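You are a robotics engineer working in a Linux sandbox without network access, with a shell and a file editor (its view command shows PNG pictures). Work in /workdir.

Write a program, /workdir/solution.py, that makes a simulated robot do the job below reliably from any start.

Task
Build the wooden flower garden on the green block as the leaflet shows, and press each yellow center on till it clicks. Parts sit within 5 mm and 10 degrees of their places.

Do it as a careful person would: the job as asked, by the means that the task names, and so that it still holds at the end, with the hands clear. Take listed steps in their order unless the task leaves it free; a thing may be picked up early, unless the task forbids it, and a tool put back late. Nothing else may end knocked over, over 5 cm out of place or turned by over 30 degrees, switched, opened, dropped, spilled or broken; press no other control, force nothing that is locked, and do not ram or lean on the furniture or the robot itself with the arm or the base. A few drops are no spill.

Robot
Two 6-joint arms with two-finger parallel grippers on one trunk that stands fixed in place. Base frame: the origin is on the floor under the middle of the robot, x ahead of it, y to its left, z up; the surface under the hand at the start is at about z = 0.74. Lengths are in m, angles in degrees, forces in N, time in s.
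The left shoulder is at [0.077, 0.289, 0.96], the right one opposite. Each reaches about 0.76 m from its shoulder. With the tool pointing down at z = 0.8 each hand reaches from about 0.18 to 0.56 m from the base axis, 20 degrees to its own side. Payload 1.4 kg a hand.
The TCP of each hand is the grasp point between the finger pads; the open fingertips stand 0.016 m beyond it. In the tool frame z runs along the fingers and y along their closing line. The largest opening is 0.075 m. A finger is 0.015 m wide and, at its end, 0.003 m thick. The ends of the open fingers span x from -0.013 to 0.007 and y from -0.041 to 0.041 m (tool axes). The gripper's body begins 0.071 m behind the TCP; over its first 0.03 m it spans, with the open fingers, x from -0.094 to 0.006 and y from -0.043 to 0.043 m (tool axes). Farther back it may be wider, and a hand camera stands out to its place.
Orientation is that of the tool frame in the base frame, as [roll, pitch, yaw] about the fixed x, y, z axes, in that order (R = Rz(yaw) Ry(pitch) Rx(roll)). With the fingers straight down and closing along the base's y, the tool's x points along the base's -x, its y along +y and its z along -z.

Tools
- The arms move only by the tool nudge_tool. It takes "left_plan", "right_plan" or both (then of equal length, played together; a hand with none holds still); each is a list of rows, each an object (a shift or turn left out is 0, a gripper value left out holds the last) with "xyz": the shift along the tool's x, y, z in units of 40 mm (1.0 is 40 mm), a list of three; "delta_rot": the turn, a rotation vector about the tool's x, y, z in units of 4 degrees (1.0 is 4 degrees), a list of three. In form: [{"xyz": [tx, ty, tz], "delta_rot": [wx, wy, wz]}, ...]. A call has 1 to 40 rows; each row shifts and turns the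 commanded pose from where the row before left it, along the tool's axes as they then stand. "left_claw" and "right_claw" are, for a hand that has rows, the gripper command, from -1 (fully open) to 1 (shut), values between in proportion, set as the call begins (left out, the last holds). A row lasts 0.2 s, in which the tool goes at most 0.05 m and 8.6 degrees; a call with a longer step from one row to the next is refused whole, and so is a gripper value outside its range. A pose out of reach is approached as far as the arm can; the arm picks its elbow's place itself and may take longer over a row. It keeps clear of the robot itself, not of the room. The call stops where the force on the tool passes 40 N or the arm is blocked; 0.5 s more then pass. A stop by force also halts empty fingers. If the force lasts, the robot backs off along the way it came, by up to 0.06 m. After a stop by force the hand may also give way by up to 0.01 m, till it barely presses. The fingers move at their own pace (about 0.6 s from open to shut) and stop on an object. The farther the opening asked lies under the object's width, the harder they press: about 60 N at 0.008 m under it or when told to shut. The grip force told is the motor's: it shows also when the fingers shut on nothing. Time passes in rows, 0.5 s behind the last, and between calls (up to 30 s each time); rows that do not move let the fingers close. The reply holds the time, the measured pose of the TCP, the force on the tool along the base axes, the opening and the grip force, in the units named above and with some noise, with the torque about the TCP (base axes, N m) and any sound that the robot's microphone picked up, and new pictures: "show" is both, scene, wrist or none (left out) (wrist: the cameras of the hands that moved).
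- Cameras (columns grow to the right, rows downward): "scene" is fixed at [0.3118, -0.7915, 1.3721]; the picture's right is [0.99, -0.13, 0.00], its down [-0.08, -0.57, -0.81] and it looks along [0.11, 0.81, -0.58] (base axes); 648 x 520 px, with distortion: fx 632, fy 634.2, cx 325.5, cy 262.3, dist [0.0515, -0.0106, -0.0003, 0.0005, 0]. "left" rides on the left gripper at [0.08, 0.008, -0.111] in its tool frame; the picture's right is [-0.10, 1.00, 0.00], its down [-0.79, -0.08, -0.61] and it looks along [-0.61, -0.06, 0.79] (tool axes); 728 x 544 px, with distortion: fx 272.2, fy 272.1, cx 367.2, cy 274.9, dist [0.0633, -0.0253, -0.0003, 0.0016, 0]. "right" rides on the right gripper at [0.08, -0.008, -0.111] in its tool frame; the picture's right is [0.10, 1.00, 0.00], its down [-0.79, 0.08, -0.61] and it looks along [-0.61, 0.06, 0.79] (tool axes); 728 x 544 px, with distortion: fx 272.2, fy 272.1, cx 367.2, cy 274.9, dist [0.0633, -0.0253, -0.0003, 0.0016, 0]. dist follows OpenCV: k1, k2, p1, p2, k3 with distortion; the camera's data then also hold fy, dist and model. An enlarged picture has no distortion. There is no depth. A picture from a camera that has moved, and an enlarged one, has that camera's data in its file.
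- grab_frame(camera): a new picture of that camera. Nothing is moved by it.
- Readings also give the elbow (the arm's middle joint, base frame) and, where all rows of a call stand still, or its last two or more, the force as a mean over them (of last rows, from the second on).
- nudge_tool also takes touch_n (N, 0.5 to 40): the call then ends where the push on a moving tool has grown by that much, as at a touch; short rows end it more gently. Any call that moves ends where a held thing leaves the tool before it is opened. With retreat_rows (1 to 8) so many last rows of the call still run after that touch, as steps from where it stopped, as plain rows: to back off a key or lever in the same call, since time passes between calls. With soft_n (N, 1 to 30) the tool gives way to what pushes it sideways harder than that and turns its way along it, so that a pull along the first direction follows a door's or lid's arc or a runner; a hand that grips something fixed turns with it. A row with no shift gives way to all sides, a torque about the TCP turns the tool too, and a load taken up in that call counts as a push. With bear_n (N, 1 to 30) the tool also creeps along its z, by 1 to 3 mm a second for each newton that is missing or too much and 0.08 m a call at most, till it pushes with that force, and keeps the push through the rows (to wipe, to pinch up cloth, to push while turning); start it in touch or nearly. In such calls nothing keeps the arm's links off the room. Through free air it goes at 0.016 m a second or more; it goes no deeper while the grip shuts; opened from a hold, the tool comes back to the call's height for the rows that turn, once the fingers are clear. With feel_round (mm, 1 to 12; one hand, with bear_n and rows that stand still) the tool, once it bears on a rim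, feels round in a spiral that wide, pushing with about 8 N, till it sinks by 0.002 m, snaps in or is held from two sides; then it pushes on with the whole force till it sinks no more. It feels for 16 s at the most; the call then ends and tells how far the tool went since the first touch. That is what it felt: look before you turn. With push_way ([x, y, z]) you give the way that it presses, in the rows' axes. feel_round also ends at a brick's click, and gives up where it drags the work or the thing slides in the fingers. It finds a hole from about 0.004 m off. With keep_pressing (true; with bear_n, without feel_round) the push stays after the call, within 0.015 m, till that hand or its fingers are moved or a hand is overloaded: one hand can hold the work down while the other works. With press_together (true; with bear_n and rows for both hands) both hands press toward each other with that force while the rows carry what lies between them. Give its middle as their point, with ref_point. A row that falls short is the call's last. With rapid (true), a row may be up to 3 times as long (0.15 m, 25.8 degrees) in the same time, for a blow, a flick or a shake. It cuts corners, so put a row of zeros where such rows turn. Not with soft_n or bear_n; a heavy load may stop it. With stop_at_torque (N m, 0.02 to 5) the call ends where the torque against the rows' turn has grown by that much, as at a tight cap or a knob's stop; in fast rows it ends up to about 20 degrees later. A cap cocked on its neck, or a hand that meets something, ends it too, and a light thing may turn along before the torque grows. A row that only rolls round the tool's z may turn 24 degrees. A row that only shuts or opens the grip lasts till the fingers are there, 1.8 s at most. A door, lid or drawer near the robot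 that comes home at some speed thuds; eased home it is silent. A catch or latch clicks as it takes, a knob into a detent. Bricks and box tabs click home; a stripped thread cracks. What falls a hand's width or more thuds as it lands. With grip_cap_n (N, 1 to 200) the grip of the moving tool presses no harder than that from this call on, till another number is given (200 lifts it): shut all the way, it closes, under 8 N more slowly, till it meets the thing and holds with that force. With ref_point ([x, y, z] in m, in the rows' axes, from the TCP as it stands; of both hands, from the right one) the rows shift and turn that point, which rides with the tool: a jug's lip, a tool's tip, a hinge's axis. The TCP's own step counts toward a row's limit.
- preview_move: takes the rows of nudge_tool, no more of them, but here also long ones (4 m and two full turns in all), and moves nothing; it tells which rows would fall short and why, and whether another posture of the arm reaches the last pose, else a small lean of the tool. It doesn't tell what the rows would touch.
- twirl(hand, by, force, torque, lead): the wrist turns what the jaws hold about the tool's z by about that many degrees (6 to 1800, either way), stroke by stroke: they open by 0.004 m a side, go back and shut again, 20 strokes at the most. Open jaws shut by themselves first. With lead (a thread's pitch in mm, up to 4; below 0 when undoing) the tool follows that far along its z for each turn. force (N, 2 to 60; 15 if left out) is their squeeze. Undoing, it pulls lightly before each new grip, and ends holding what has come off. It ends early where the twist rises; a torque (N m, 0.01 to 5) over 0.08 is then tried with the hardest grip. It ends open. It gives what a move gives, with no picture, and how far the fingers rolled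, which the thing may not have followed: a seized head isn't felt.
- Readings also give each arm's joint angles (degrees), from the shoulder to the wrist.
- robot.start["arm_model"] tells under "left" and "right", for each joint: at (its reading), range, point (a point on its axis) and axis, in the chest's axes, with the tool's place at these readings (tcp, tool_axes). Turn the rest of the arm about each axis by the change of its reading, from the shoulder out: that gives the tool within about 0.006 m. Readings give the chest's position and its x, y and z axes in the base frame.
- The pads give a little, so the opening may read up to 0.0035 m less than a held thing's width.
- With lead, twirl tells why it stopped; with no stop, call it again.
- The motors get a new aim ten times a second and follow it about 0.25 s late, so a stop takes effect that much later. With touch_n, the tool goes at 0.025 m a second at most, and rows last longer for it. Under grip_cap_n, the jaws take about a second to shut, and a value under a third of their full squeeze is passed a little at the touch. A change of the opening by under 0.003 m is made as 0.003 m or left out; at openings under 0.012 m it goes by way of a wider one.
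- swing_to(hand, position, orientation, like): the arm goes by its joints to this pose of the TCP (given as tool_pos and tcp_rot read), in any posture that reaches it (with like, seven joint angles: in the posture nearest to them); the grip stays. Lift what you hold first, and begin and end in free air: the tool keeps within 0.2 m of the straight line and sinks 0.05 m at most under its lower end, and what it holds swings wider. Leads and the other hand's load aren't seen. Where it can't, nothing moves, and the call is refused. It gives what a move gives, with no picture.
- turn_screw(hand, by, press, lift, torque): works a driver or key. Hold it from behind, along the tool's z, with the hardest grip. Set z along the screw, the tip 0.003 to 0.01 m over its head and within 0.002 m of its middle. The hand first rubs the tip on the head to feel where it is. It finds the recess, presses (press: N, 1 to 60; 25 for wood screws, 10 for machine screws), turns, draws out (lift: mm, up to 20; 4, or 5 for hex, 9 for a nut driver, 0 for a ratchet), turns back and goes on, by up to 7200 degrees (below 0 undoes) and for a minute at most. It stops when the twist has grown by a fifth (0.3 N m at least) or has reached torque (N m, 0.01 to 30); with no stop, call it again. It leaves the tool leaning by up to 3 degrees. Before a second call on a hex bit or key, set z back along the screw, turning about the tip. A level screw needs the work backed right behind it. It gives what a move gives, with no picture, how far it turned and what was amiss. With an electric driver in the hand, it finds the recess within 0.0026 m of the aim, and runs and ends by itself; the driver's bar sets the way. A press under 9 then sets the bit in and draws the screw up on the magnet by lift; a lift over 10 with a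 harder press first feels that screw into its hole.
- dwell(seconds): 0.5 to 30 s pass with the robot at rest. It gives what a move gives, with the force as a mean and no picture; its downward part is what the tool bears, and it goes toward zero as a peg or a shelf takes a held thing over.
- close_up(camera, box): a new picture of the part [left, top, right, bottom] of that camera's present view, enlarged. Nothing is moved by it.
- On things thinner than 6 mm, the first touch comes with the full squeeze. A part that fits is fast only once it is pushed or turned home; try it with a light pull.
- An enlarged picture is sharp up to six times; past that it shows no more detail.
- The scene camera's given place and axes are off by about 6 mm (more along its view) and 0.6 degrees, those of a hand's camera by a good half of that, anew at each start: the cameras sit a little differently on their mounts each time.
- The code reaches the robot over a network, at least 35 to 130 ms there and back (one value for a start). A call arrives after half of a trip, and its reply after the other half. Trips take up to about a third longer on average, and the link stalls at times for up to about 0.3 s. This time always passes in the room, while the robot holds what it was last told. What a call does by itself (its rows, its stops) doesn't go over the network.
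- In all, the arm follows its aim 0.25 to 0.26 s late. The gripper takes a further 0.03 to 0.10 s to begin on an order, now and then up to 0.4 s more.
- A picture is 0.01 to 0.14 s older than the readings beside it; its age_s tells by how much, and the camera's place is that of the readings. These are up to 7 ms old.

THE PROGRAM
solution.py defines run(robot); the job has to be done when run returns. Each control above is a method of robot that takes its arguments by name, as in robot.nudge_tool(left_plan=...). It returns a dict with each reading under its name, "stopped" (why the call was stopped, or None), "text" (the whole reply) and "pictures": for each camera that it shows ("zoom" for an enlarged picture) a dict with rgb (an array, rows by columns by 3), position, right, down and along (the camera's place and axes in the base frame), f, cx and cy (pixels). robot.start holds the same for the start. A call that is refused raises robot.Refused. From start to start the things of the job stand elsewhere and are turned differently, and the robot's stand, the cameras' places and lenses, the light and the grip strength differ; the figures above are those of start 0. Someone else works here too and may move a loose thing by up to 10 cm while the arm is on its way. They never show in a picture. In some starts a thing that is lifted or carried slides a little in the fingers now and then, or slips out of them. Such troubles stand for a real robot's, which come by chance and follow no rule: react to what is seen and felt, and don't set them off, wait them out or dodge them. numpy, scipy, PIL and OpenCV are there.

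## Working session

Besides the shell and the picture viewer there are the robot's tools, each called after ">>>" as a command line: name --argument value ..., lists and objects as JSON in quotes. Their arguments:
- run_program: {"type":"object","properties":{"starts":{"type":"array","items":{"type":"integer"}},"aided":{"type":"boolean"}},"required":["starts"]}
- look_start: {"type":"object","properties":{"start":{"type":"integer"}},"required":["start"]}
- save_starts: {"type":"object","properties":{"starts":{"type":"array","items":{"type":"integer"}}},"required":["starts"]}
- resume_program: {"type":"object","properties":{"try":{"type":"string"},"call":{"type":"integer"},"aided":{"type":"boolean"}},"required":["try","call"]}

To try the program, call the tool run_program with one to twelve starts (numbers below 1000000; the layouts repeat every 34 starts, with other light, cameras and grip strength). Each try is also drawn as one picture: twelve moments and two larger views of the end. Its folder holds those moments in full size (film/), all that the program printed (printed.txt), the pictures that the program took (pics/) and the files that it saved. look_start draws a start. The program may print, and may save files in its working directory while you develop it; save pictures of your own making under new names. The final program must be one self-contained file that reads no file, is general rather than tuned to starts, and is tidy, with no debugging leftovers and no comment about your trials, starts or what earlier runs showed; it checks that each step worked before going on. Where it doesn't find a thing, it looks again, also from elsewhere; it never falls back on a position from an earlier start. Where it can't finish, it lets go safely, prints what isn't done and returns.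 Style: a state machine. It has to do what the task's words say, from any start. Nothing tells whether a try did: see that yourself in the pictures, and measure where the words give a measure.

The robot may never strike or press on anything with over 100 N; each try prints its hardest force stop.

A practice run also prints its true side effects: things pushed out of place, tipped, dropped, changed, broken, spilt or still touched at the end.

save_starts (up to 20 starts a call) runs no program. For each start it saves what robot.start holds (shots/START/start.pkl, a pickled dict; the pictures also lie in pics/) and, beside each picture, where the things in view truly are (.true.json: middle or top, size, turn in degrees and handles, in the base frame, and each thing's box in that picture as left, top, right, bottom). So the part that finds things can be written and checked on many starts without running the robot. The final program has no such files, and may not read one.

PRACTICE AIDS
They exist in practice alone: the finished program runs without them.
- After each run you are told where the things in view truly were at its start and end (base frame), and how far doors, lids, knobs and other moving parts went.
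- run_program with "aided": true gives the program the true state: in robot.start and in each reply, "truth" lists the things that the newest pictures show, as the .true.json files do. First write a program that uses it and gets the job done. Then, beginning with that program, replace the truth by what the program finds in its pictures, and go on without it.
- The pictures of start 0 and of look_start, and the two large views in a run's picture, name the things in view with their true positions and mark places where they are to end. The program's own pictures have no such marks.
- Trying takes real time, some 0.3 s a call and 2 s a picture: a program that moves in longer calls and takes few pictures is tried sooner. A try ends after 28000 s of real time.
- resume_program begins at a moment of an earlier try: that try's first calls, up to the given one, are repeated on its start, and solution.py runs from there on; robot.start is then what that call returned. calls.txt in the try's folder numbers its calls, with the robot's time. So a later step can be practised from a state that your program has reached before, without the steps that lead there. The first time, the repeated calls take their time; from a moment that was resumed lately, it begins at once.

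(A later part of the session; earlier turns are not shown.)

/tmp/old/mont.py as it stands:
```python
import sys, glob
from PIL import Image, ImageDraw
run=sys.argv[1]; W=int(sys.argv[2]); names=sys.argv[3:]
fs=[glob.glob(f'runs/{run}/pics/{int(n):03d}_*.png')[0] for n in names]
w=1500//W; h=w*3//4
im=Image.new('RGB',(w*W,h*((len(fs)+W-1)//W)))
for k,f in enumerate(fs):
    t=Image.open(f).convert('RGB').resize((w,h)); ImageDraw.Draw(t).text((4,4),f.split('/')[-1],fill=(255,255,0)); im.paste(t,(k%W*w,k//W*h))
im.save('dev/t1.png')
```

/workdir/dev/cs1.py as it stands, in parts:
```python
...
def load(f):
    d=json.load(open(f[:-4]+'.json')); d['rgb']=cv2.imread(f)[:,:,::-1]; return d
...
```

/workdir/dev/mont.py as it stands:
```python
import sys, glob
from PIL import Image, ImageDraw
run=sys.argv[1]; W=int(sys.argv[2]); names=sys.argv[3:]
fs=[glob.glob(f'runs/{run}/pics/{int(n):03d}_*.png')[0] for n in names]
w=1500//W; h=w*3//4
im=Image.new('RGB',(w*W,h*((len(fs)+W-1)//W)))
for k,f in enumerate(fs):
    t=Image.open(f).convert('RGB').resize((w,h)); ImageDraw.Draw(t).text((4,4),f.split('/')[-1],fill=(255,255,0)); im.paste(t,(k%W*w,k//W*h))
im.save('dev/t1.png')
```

View /workdir/dev/ends0.png

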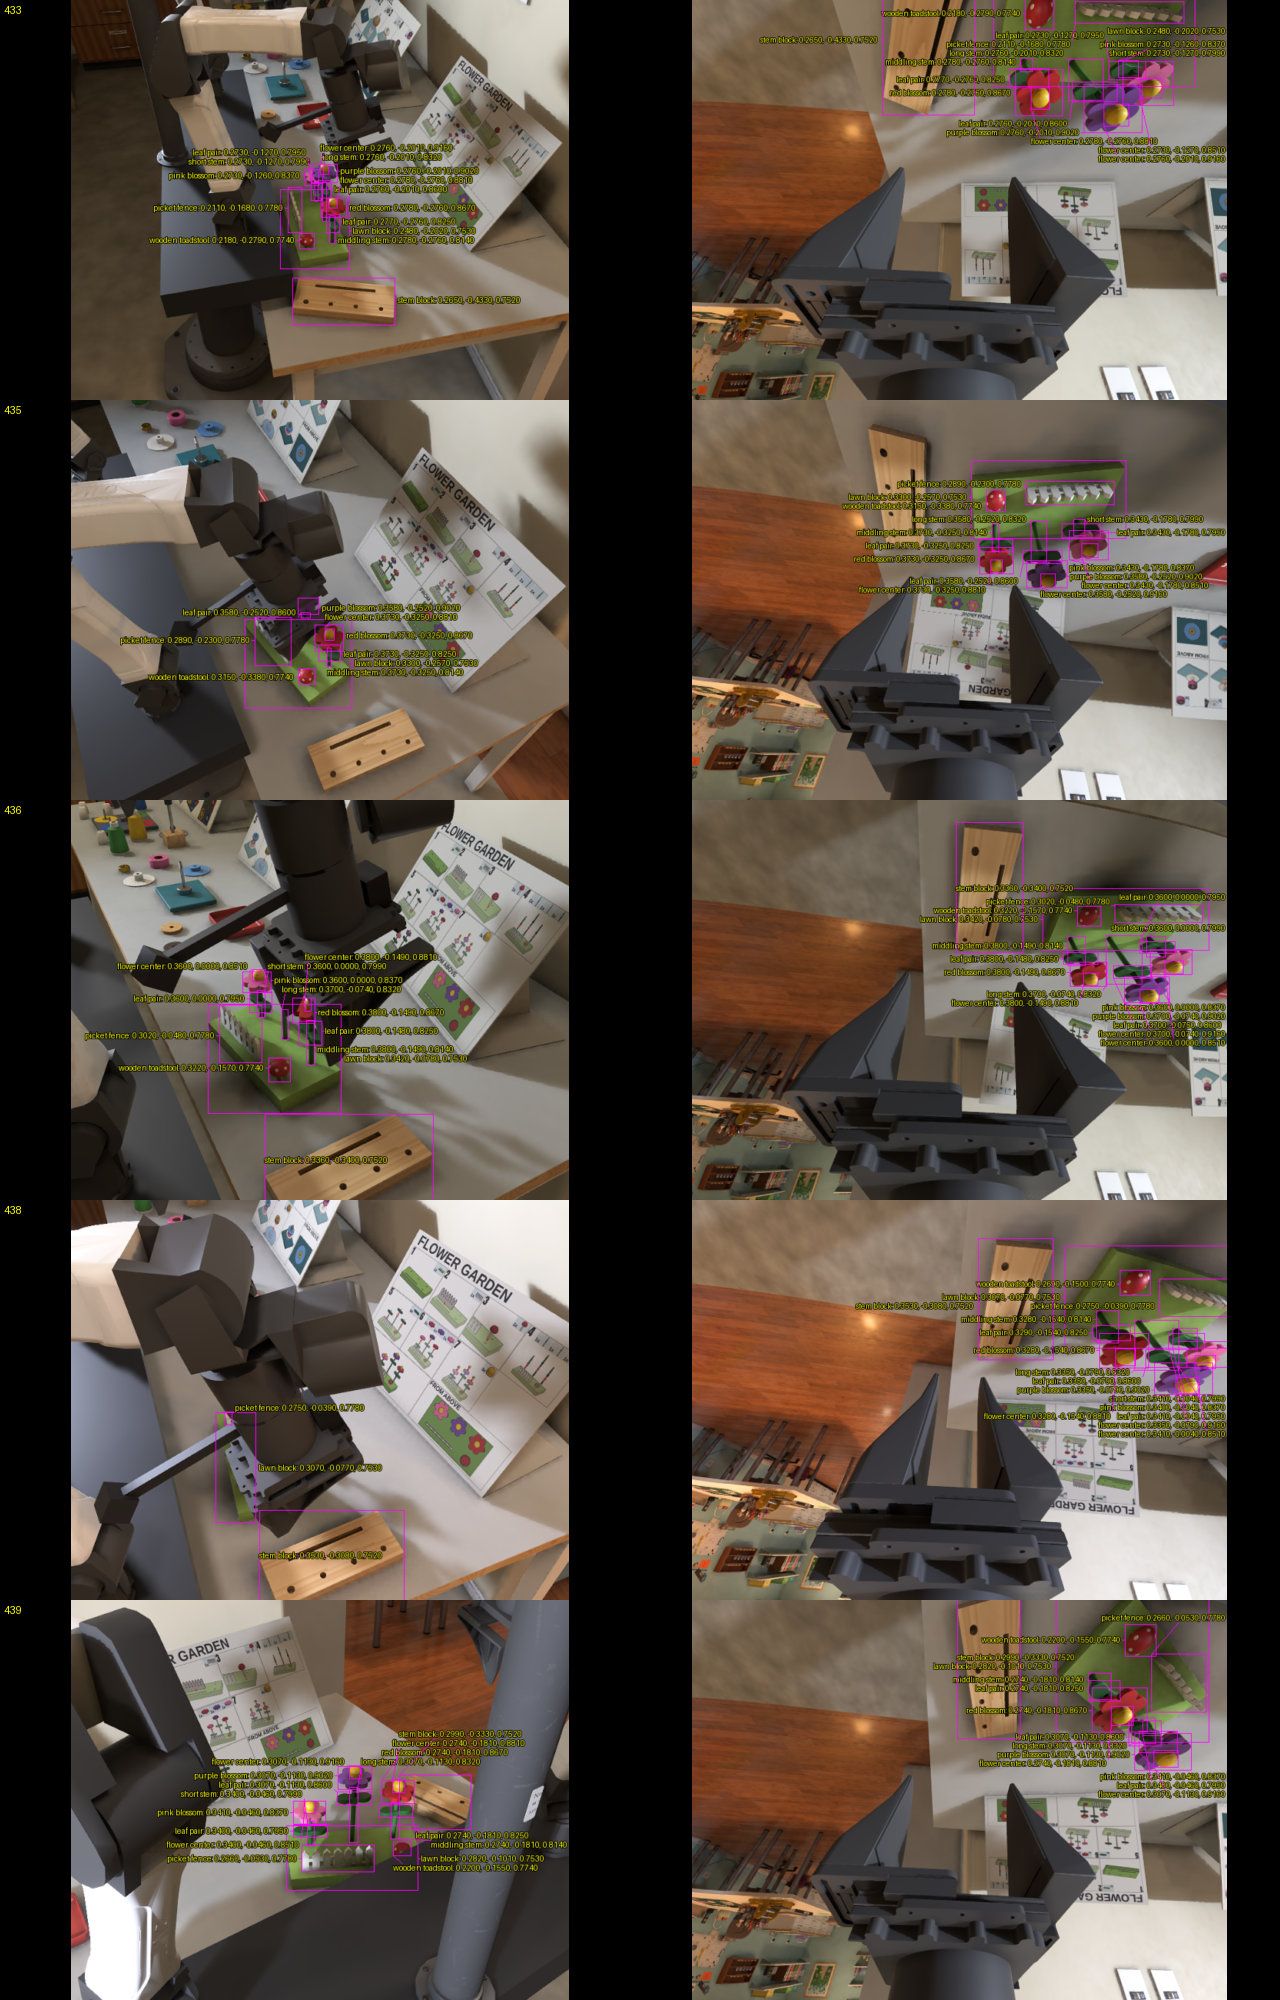

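View /workdir/dev/ends1.png

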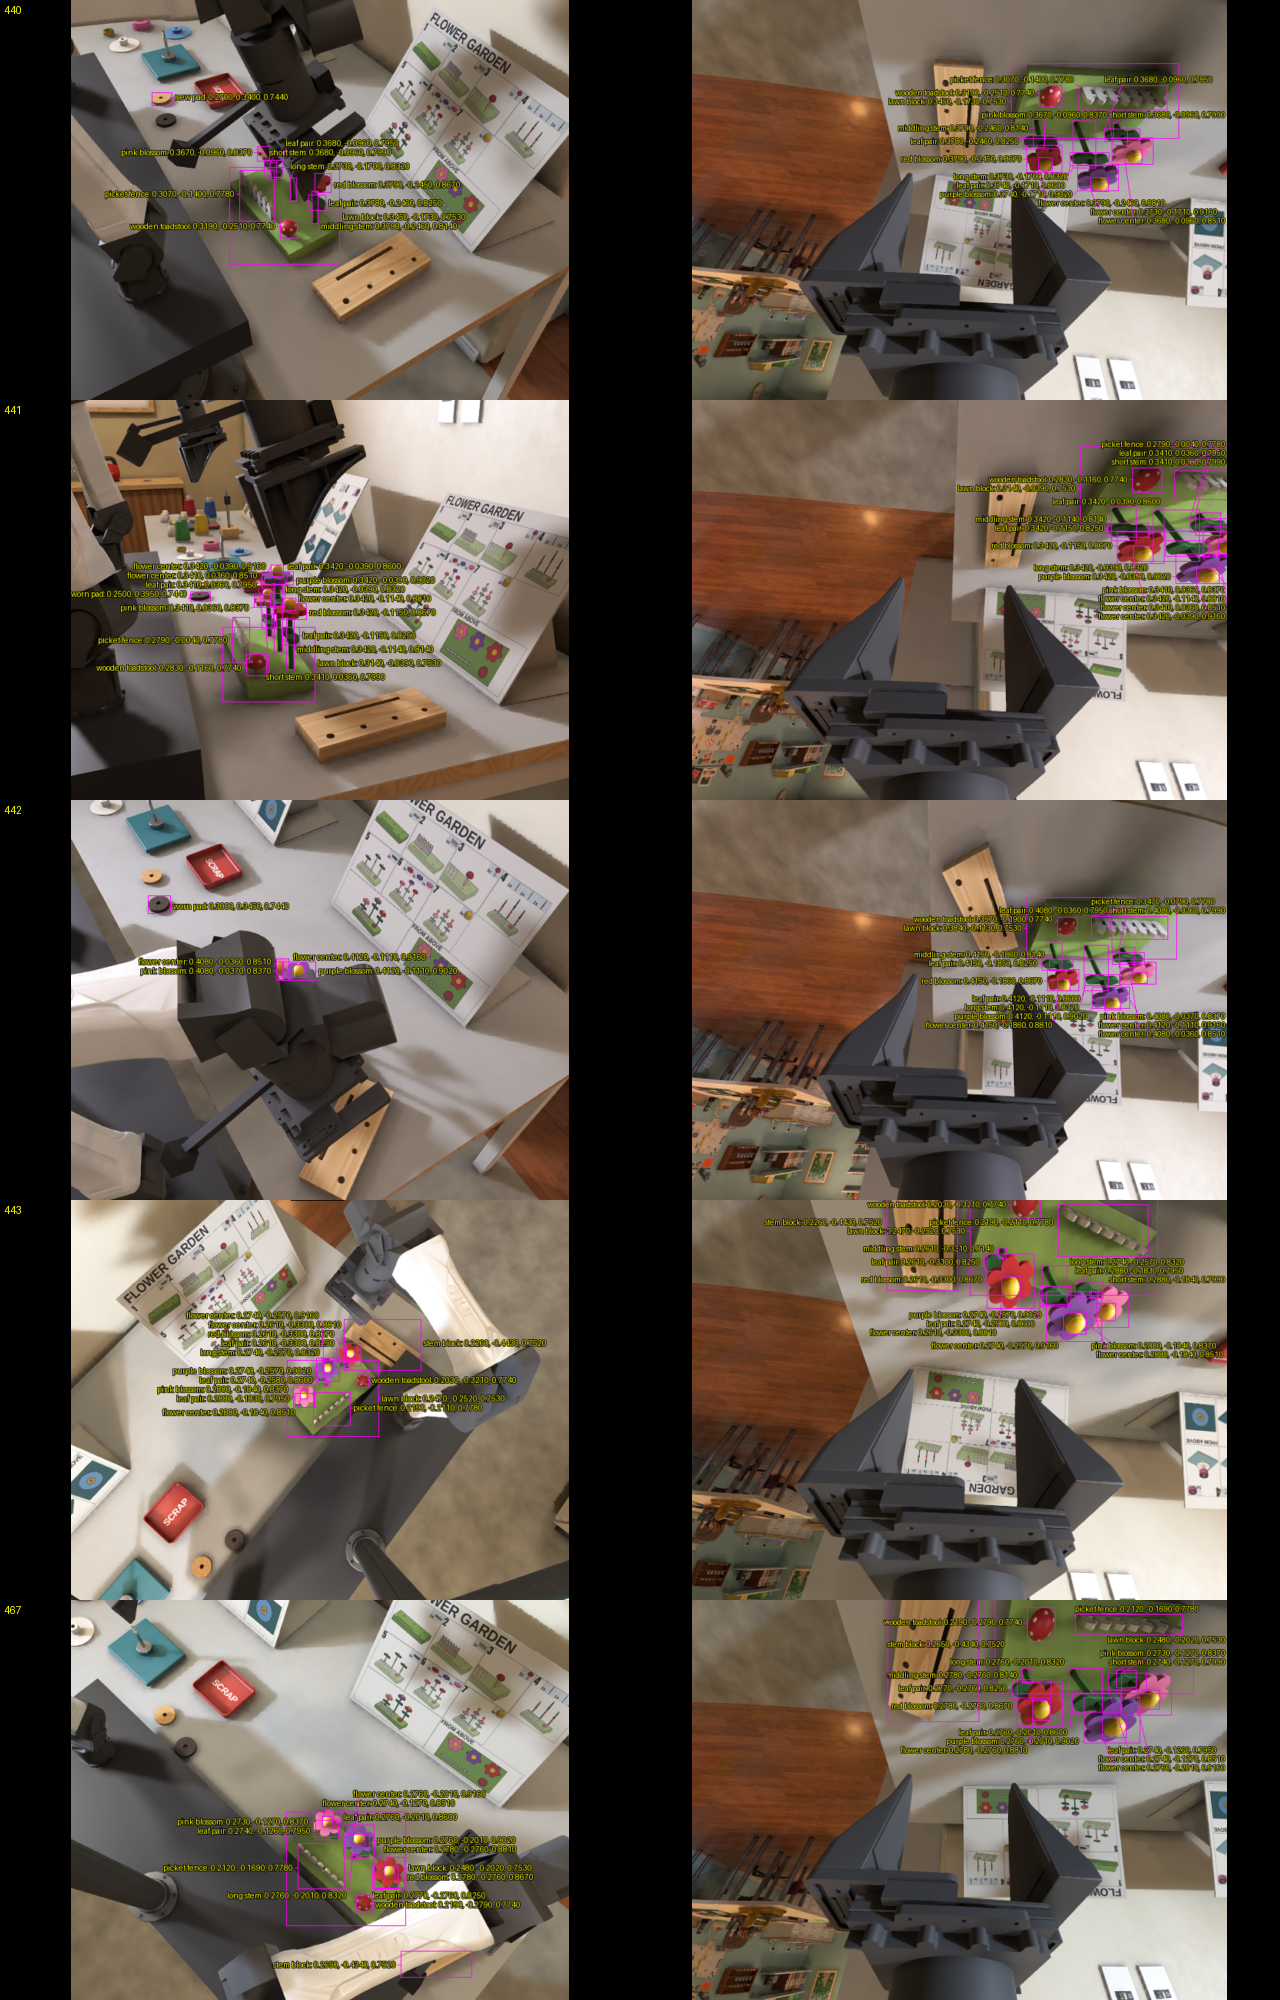

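```bash
cd /workdir && python3 - <<'E'
import glob, os, json
from PIL import Image, ImageDraw
j=json.load(open(sorted(glob.glob('runs/056_start437/pics/*.json'))[20])); print(j.keys())
for s in (433,437,439,442):
    calls=[l.split() for l in open(f'runs/056_start{s}/calls.txt')]
    print(s,[(c[0],c[1]) for c in calls if c[-1]=='swing_to'], len(calls), sorted(os.listdir(f'runs/056_start{s}/pics'))[-1])
E
ls runs/056_start437/pics | grep png | tail -45 | tr '\n' ' '; sed -n 690,760p runs/056_start437/calls.txt | grep -v nudge | tr '\n' ';'
```

```text
dict_keys(['position', 'right', 'down', 'along', 'f', 'cx', 'cy', 'fy', 'dist', 'model', 'age_s'])
433 [('268', '447.2'), ('317', '596.4'), ('331', '613.0'), ('336', '619.1')] 601 656_zoom.png
437 [('717', '1316.0'), ('724', '1331.1')] 806 858_zoom.png
439 [('56', '144.4')] 599 647_zoom.png
442 [('400', '670.1')] 550 601_zoom.png
727_right.png 728_zoom.png 729_right.png 730_zoom.png 731_right.png 732_zoom.png 733_right.png 734_zoom.png 739_right.png 740_zoom.png 769_right.png 770_zoom.png 776_right.png 777_zoom.png 781_right.png 784_right.png 785_zoom.png 790_right.png 791_zoom.png 798_right.png 799_zoom.png 802_right.png 803_zoom.png 822_right.png 823_zoom.png 828_right.png 829_zoom.png 830_right.png 831_zoom.png 834_right.png 836_right.png 839_right.png 840_zoom.png 844_right.png 845_zoom.png 846_right.png 847_zoom.png 848_right.png 849_zoom.png 850_right.png 851_zoom.png 854_left.png 855_zoom.png 857_right.png 858_zoom.png 690 1278.1 s close_up;717 1316.0 s swing_to;719 1319.0 s close_up;724 1331.1 s swing_to;726 1333.4 s close_up;730 1340.2 s grab_frame;734 1346.0 s close_up;739 1352.7 s grab_frame;740 1352.8 s close_up;748 1364.3 s close_up;751 1368.5 s grab_frame;752 1368.6 s close_up;
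```

```bash
cd /workdir && python3 dev/mont.py 056_start437 4 731 734 739 740 769 770 776 777 781 785 790 791 && cp dev/t1.png dev/s437.png && python3 - <<'E'
import glob, os
from PIL import Image, ImageDraw
def around(s, call, before=2, after=2):
    calls=[l.split() for l in open(f'runs/056_start{s}/calls.txt')]
    zc=[int(c[0]) for c in calls if c[-1]=='close_up']
    zs=sorted(glob.glob(f'runs/056_start{s}/pics/*_zoom.png'))
    k=sum(z<call for z in zc)
    print(s,call,len(zc),len(zs),zc[max(0,k-before):k+after])
    return zs[max(0,k-before):k+after]
rows=[(433,268),(433,317),(433,336),(439,56),(442,400)]
w,h=300,225
im=Image.new('RGB',(w*5,h*len(rows)))
for r,(s,c) in enumerate(rows):
    for k,f in enumerate(around(s,c,2,3)):
        t=Image.open(f).convert('RGB').resize((w,h)); ImageDraw.Draw(t).text((4,4),f'{s}/{c} '+os.path.basename(f),fill=(255,255,0)); im.paste(t,(k*w,r*h))
im.save('dev/stops.png')
E
```

```text
433 268 87 87 [261, 264, 282, 284, 298]
433 317 87 87 [298, 300, 338, 351, 359]
433 336 87 87 [298, 300, 338, 351, 359]
439 56 94 94 [44, 46, 58, 60, 63]
442 400 85 85 [388, 390, 402, 413, 417]
```

View /workdir/dev/s437.png

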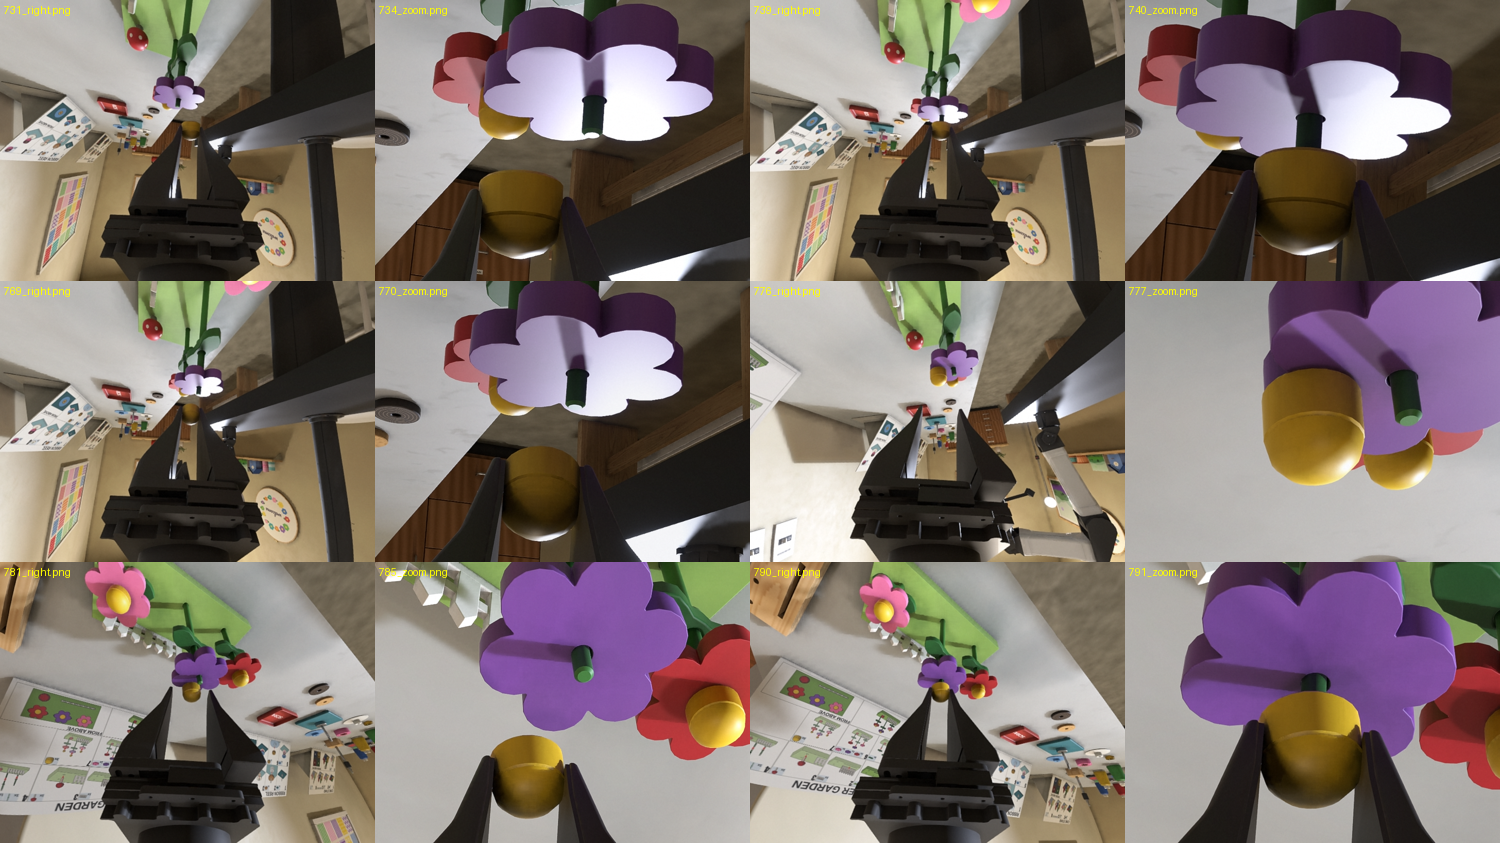

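View /workdir/dev/stops.png

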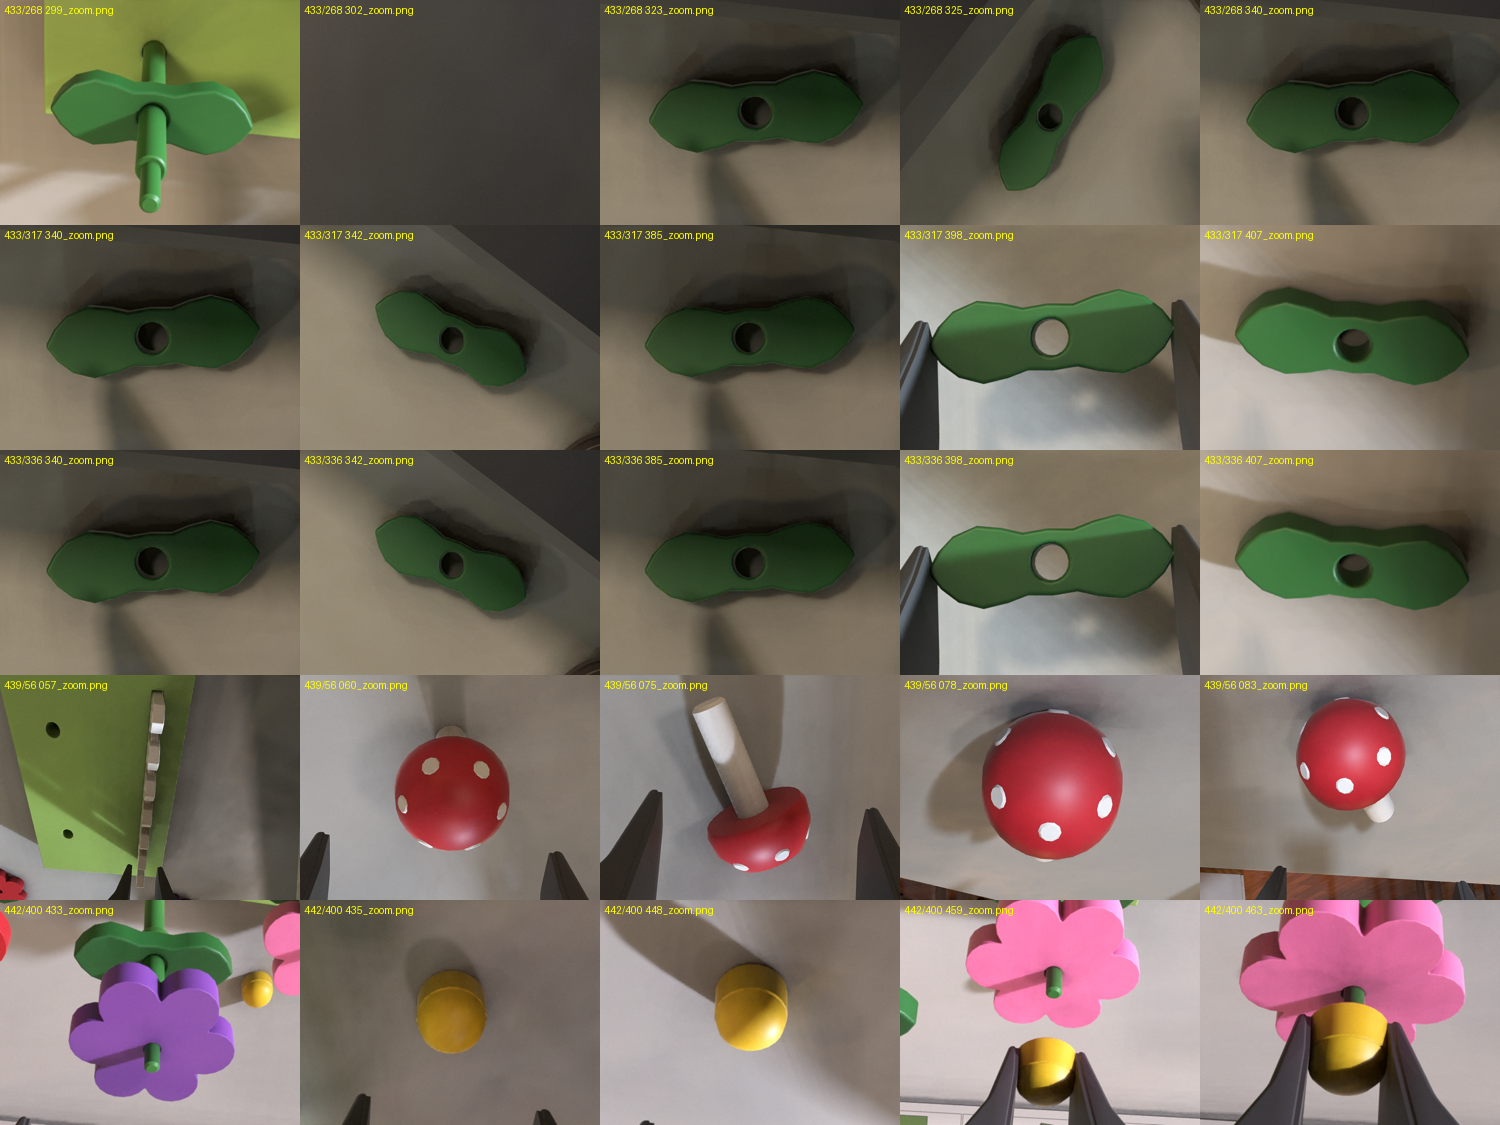

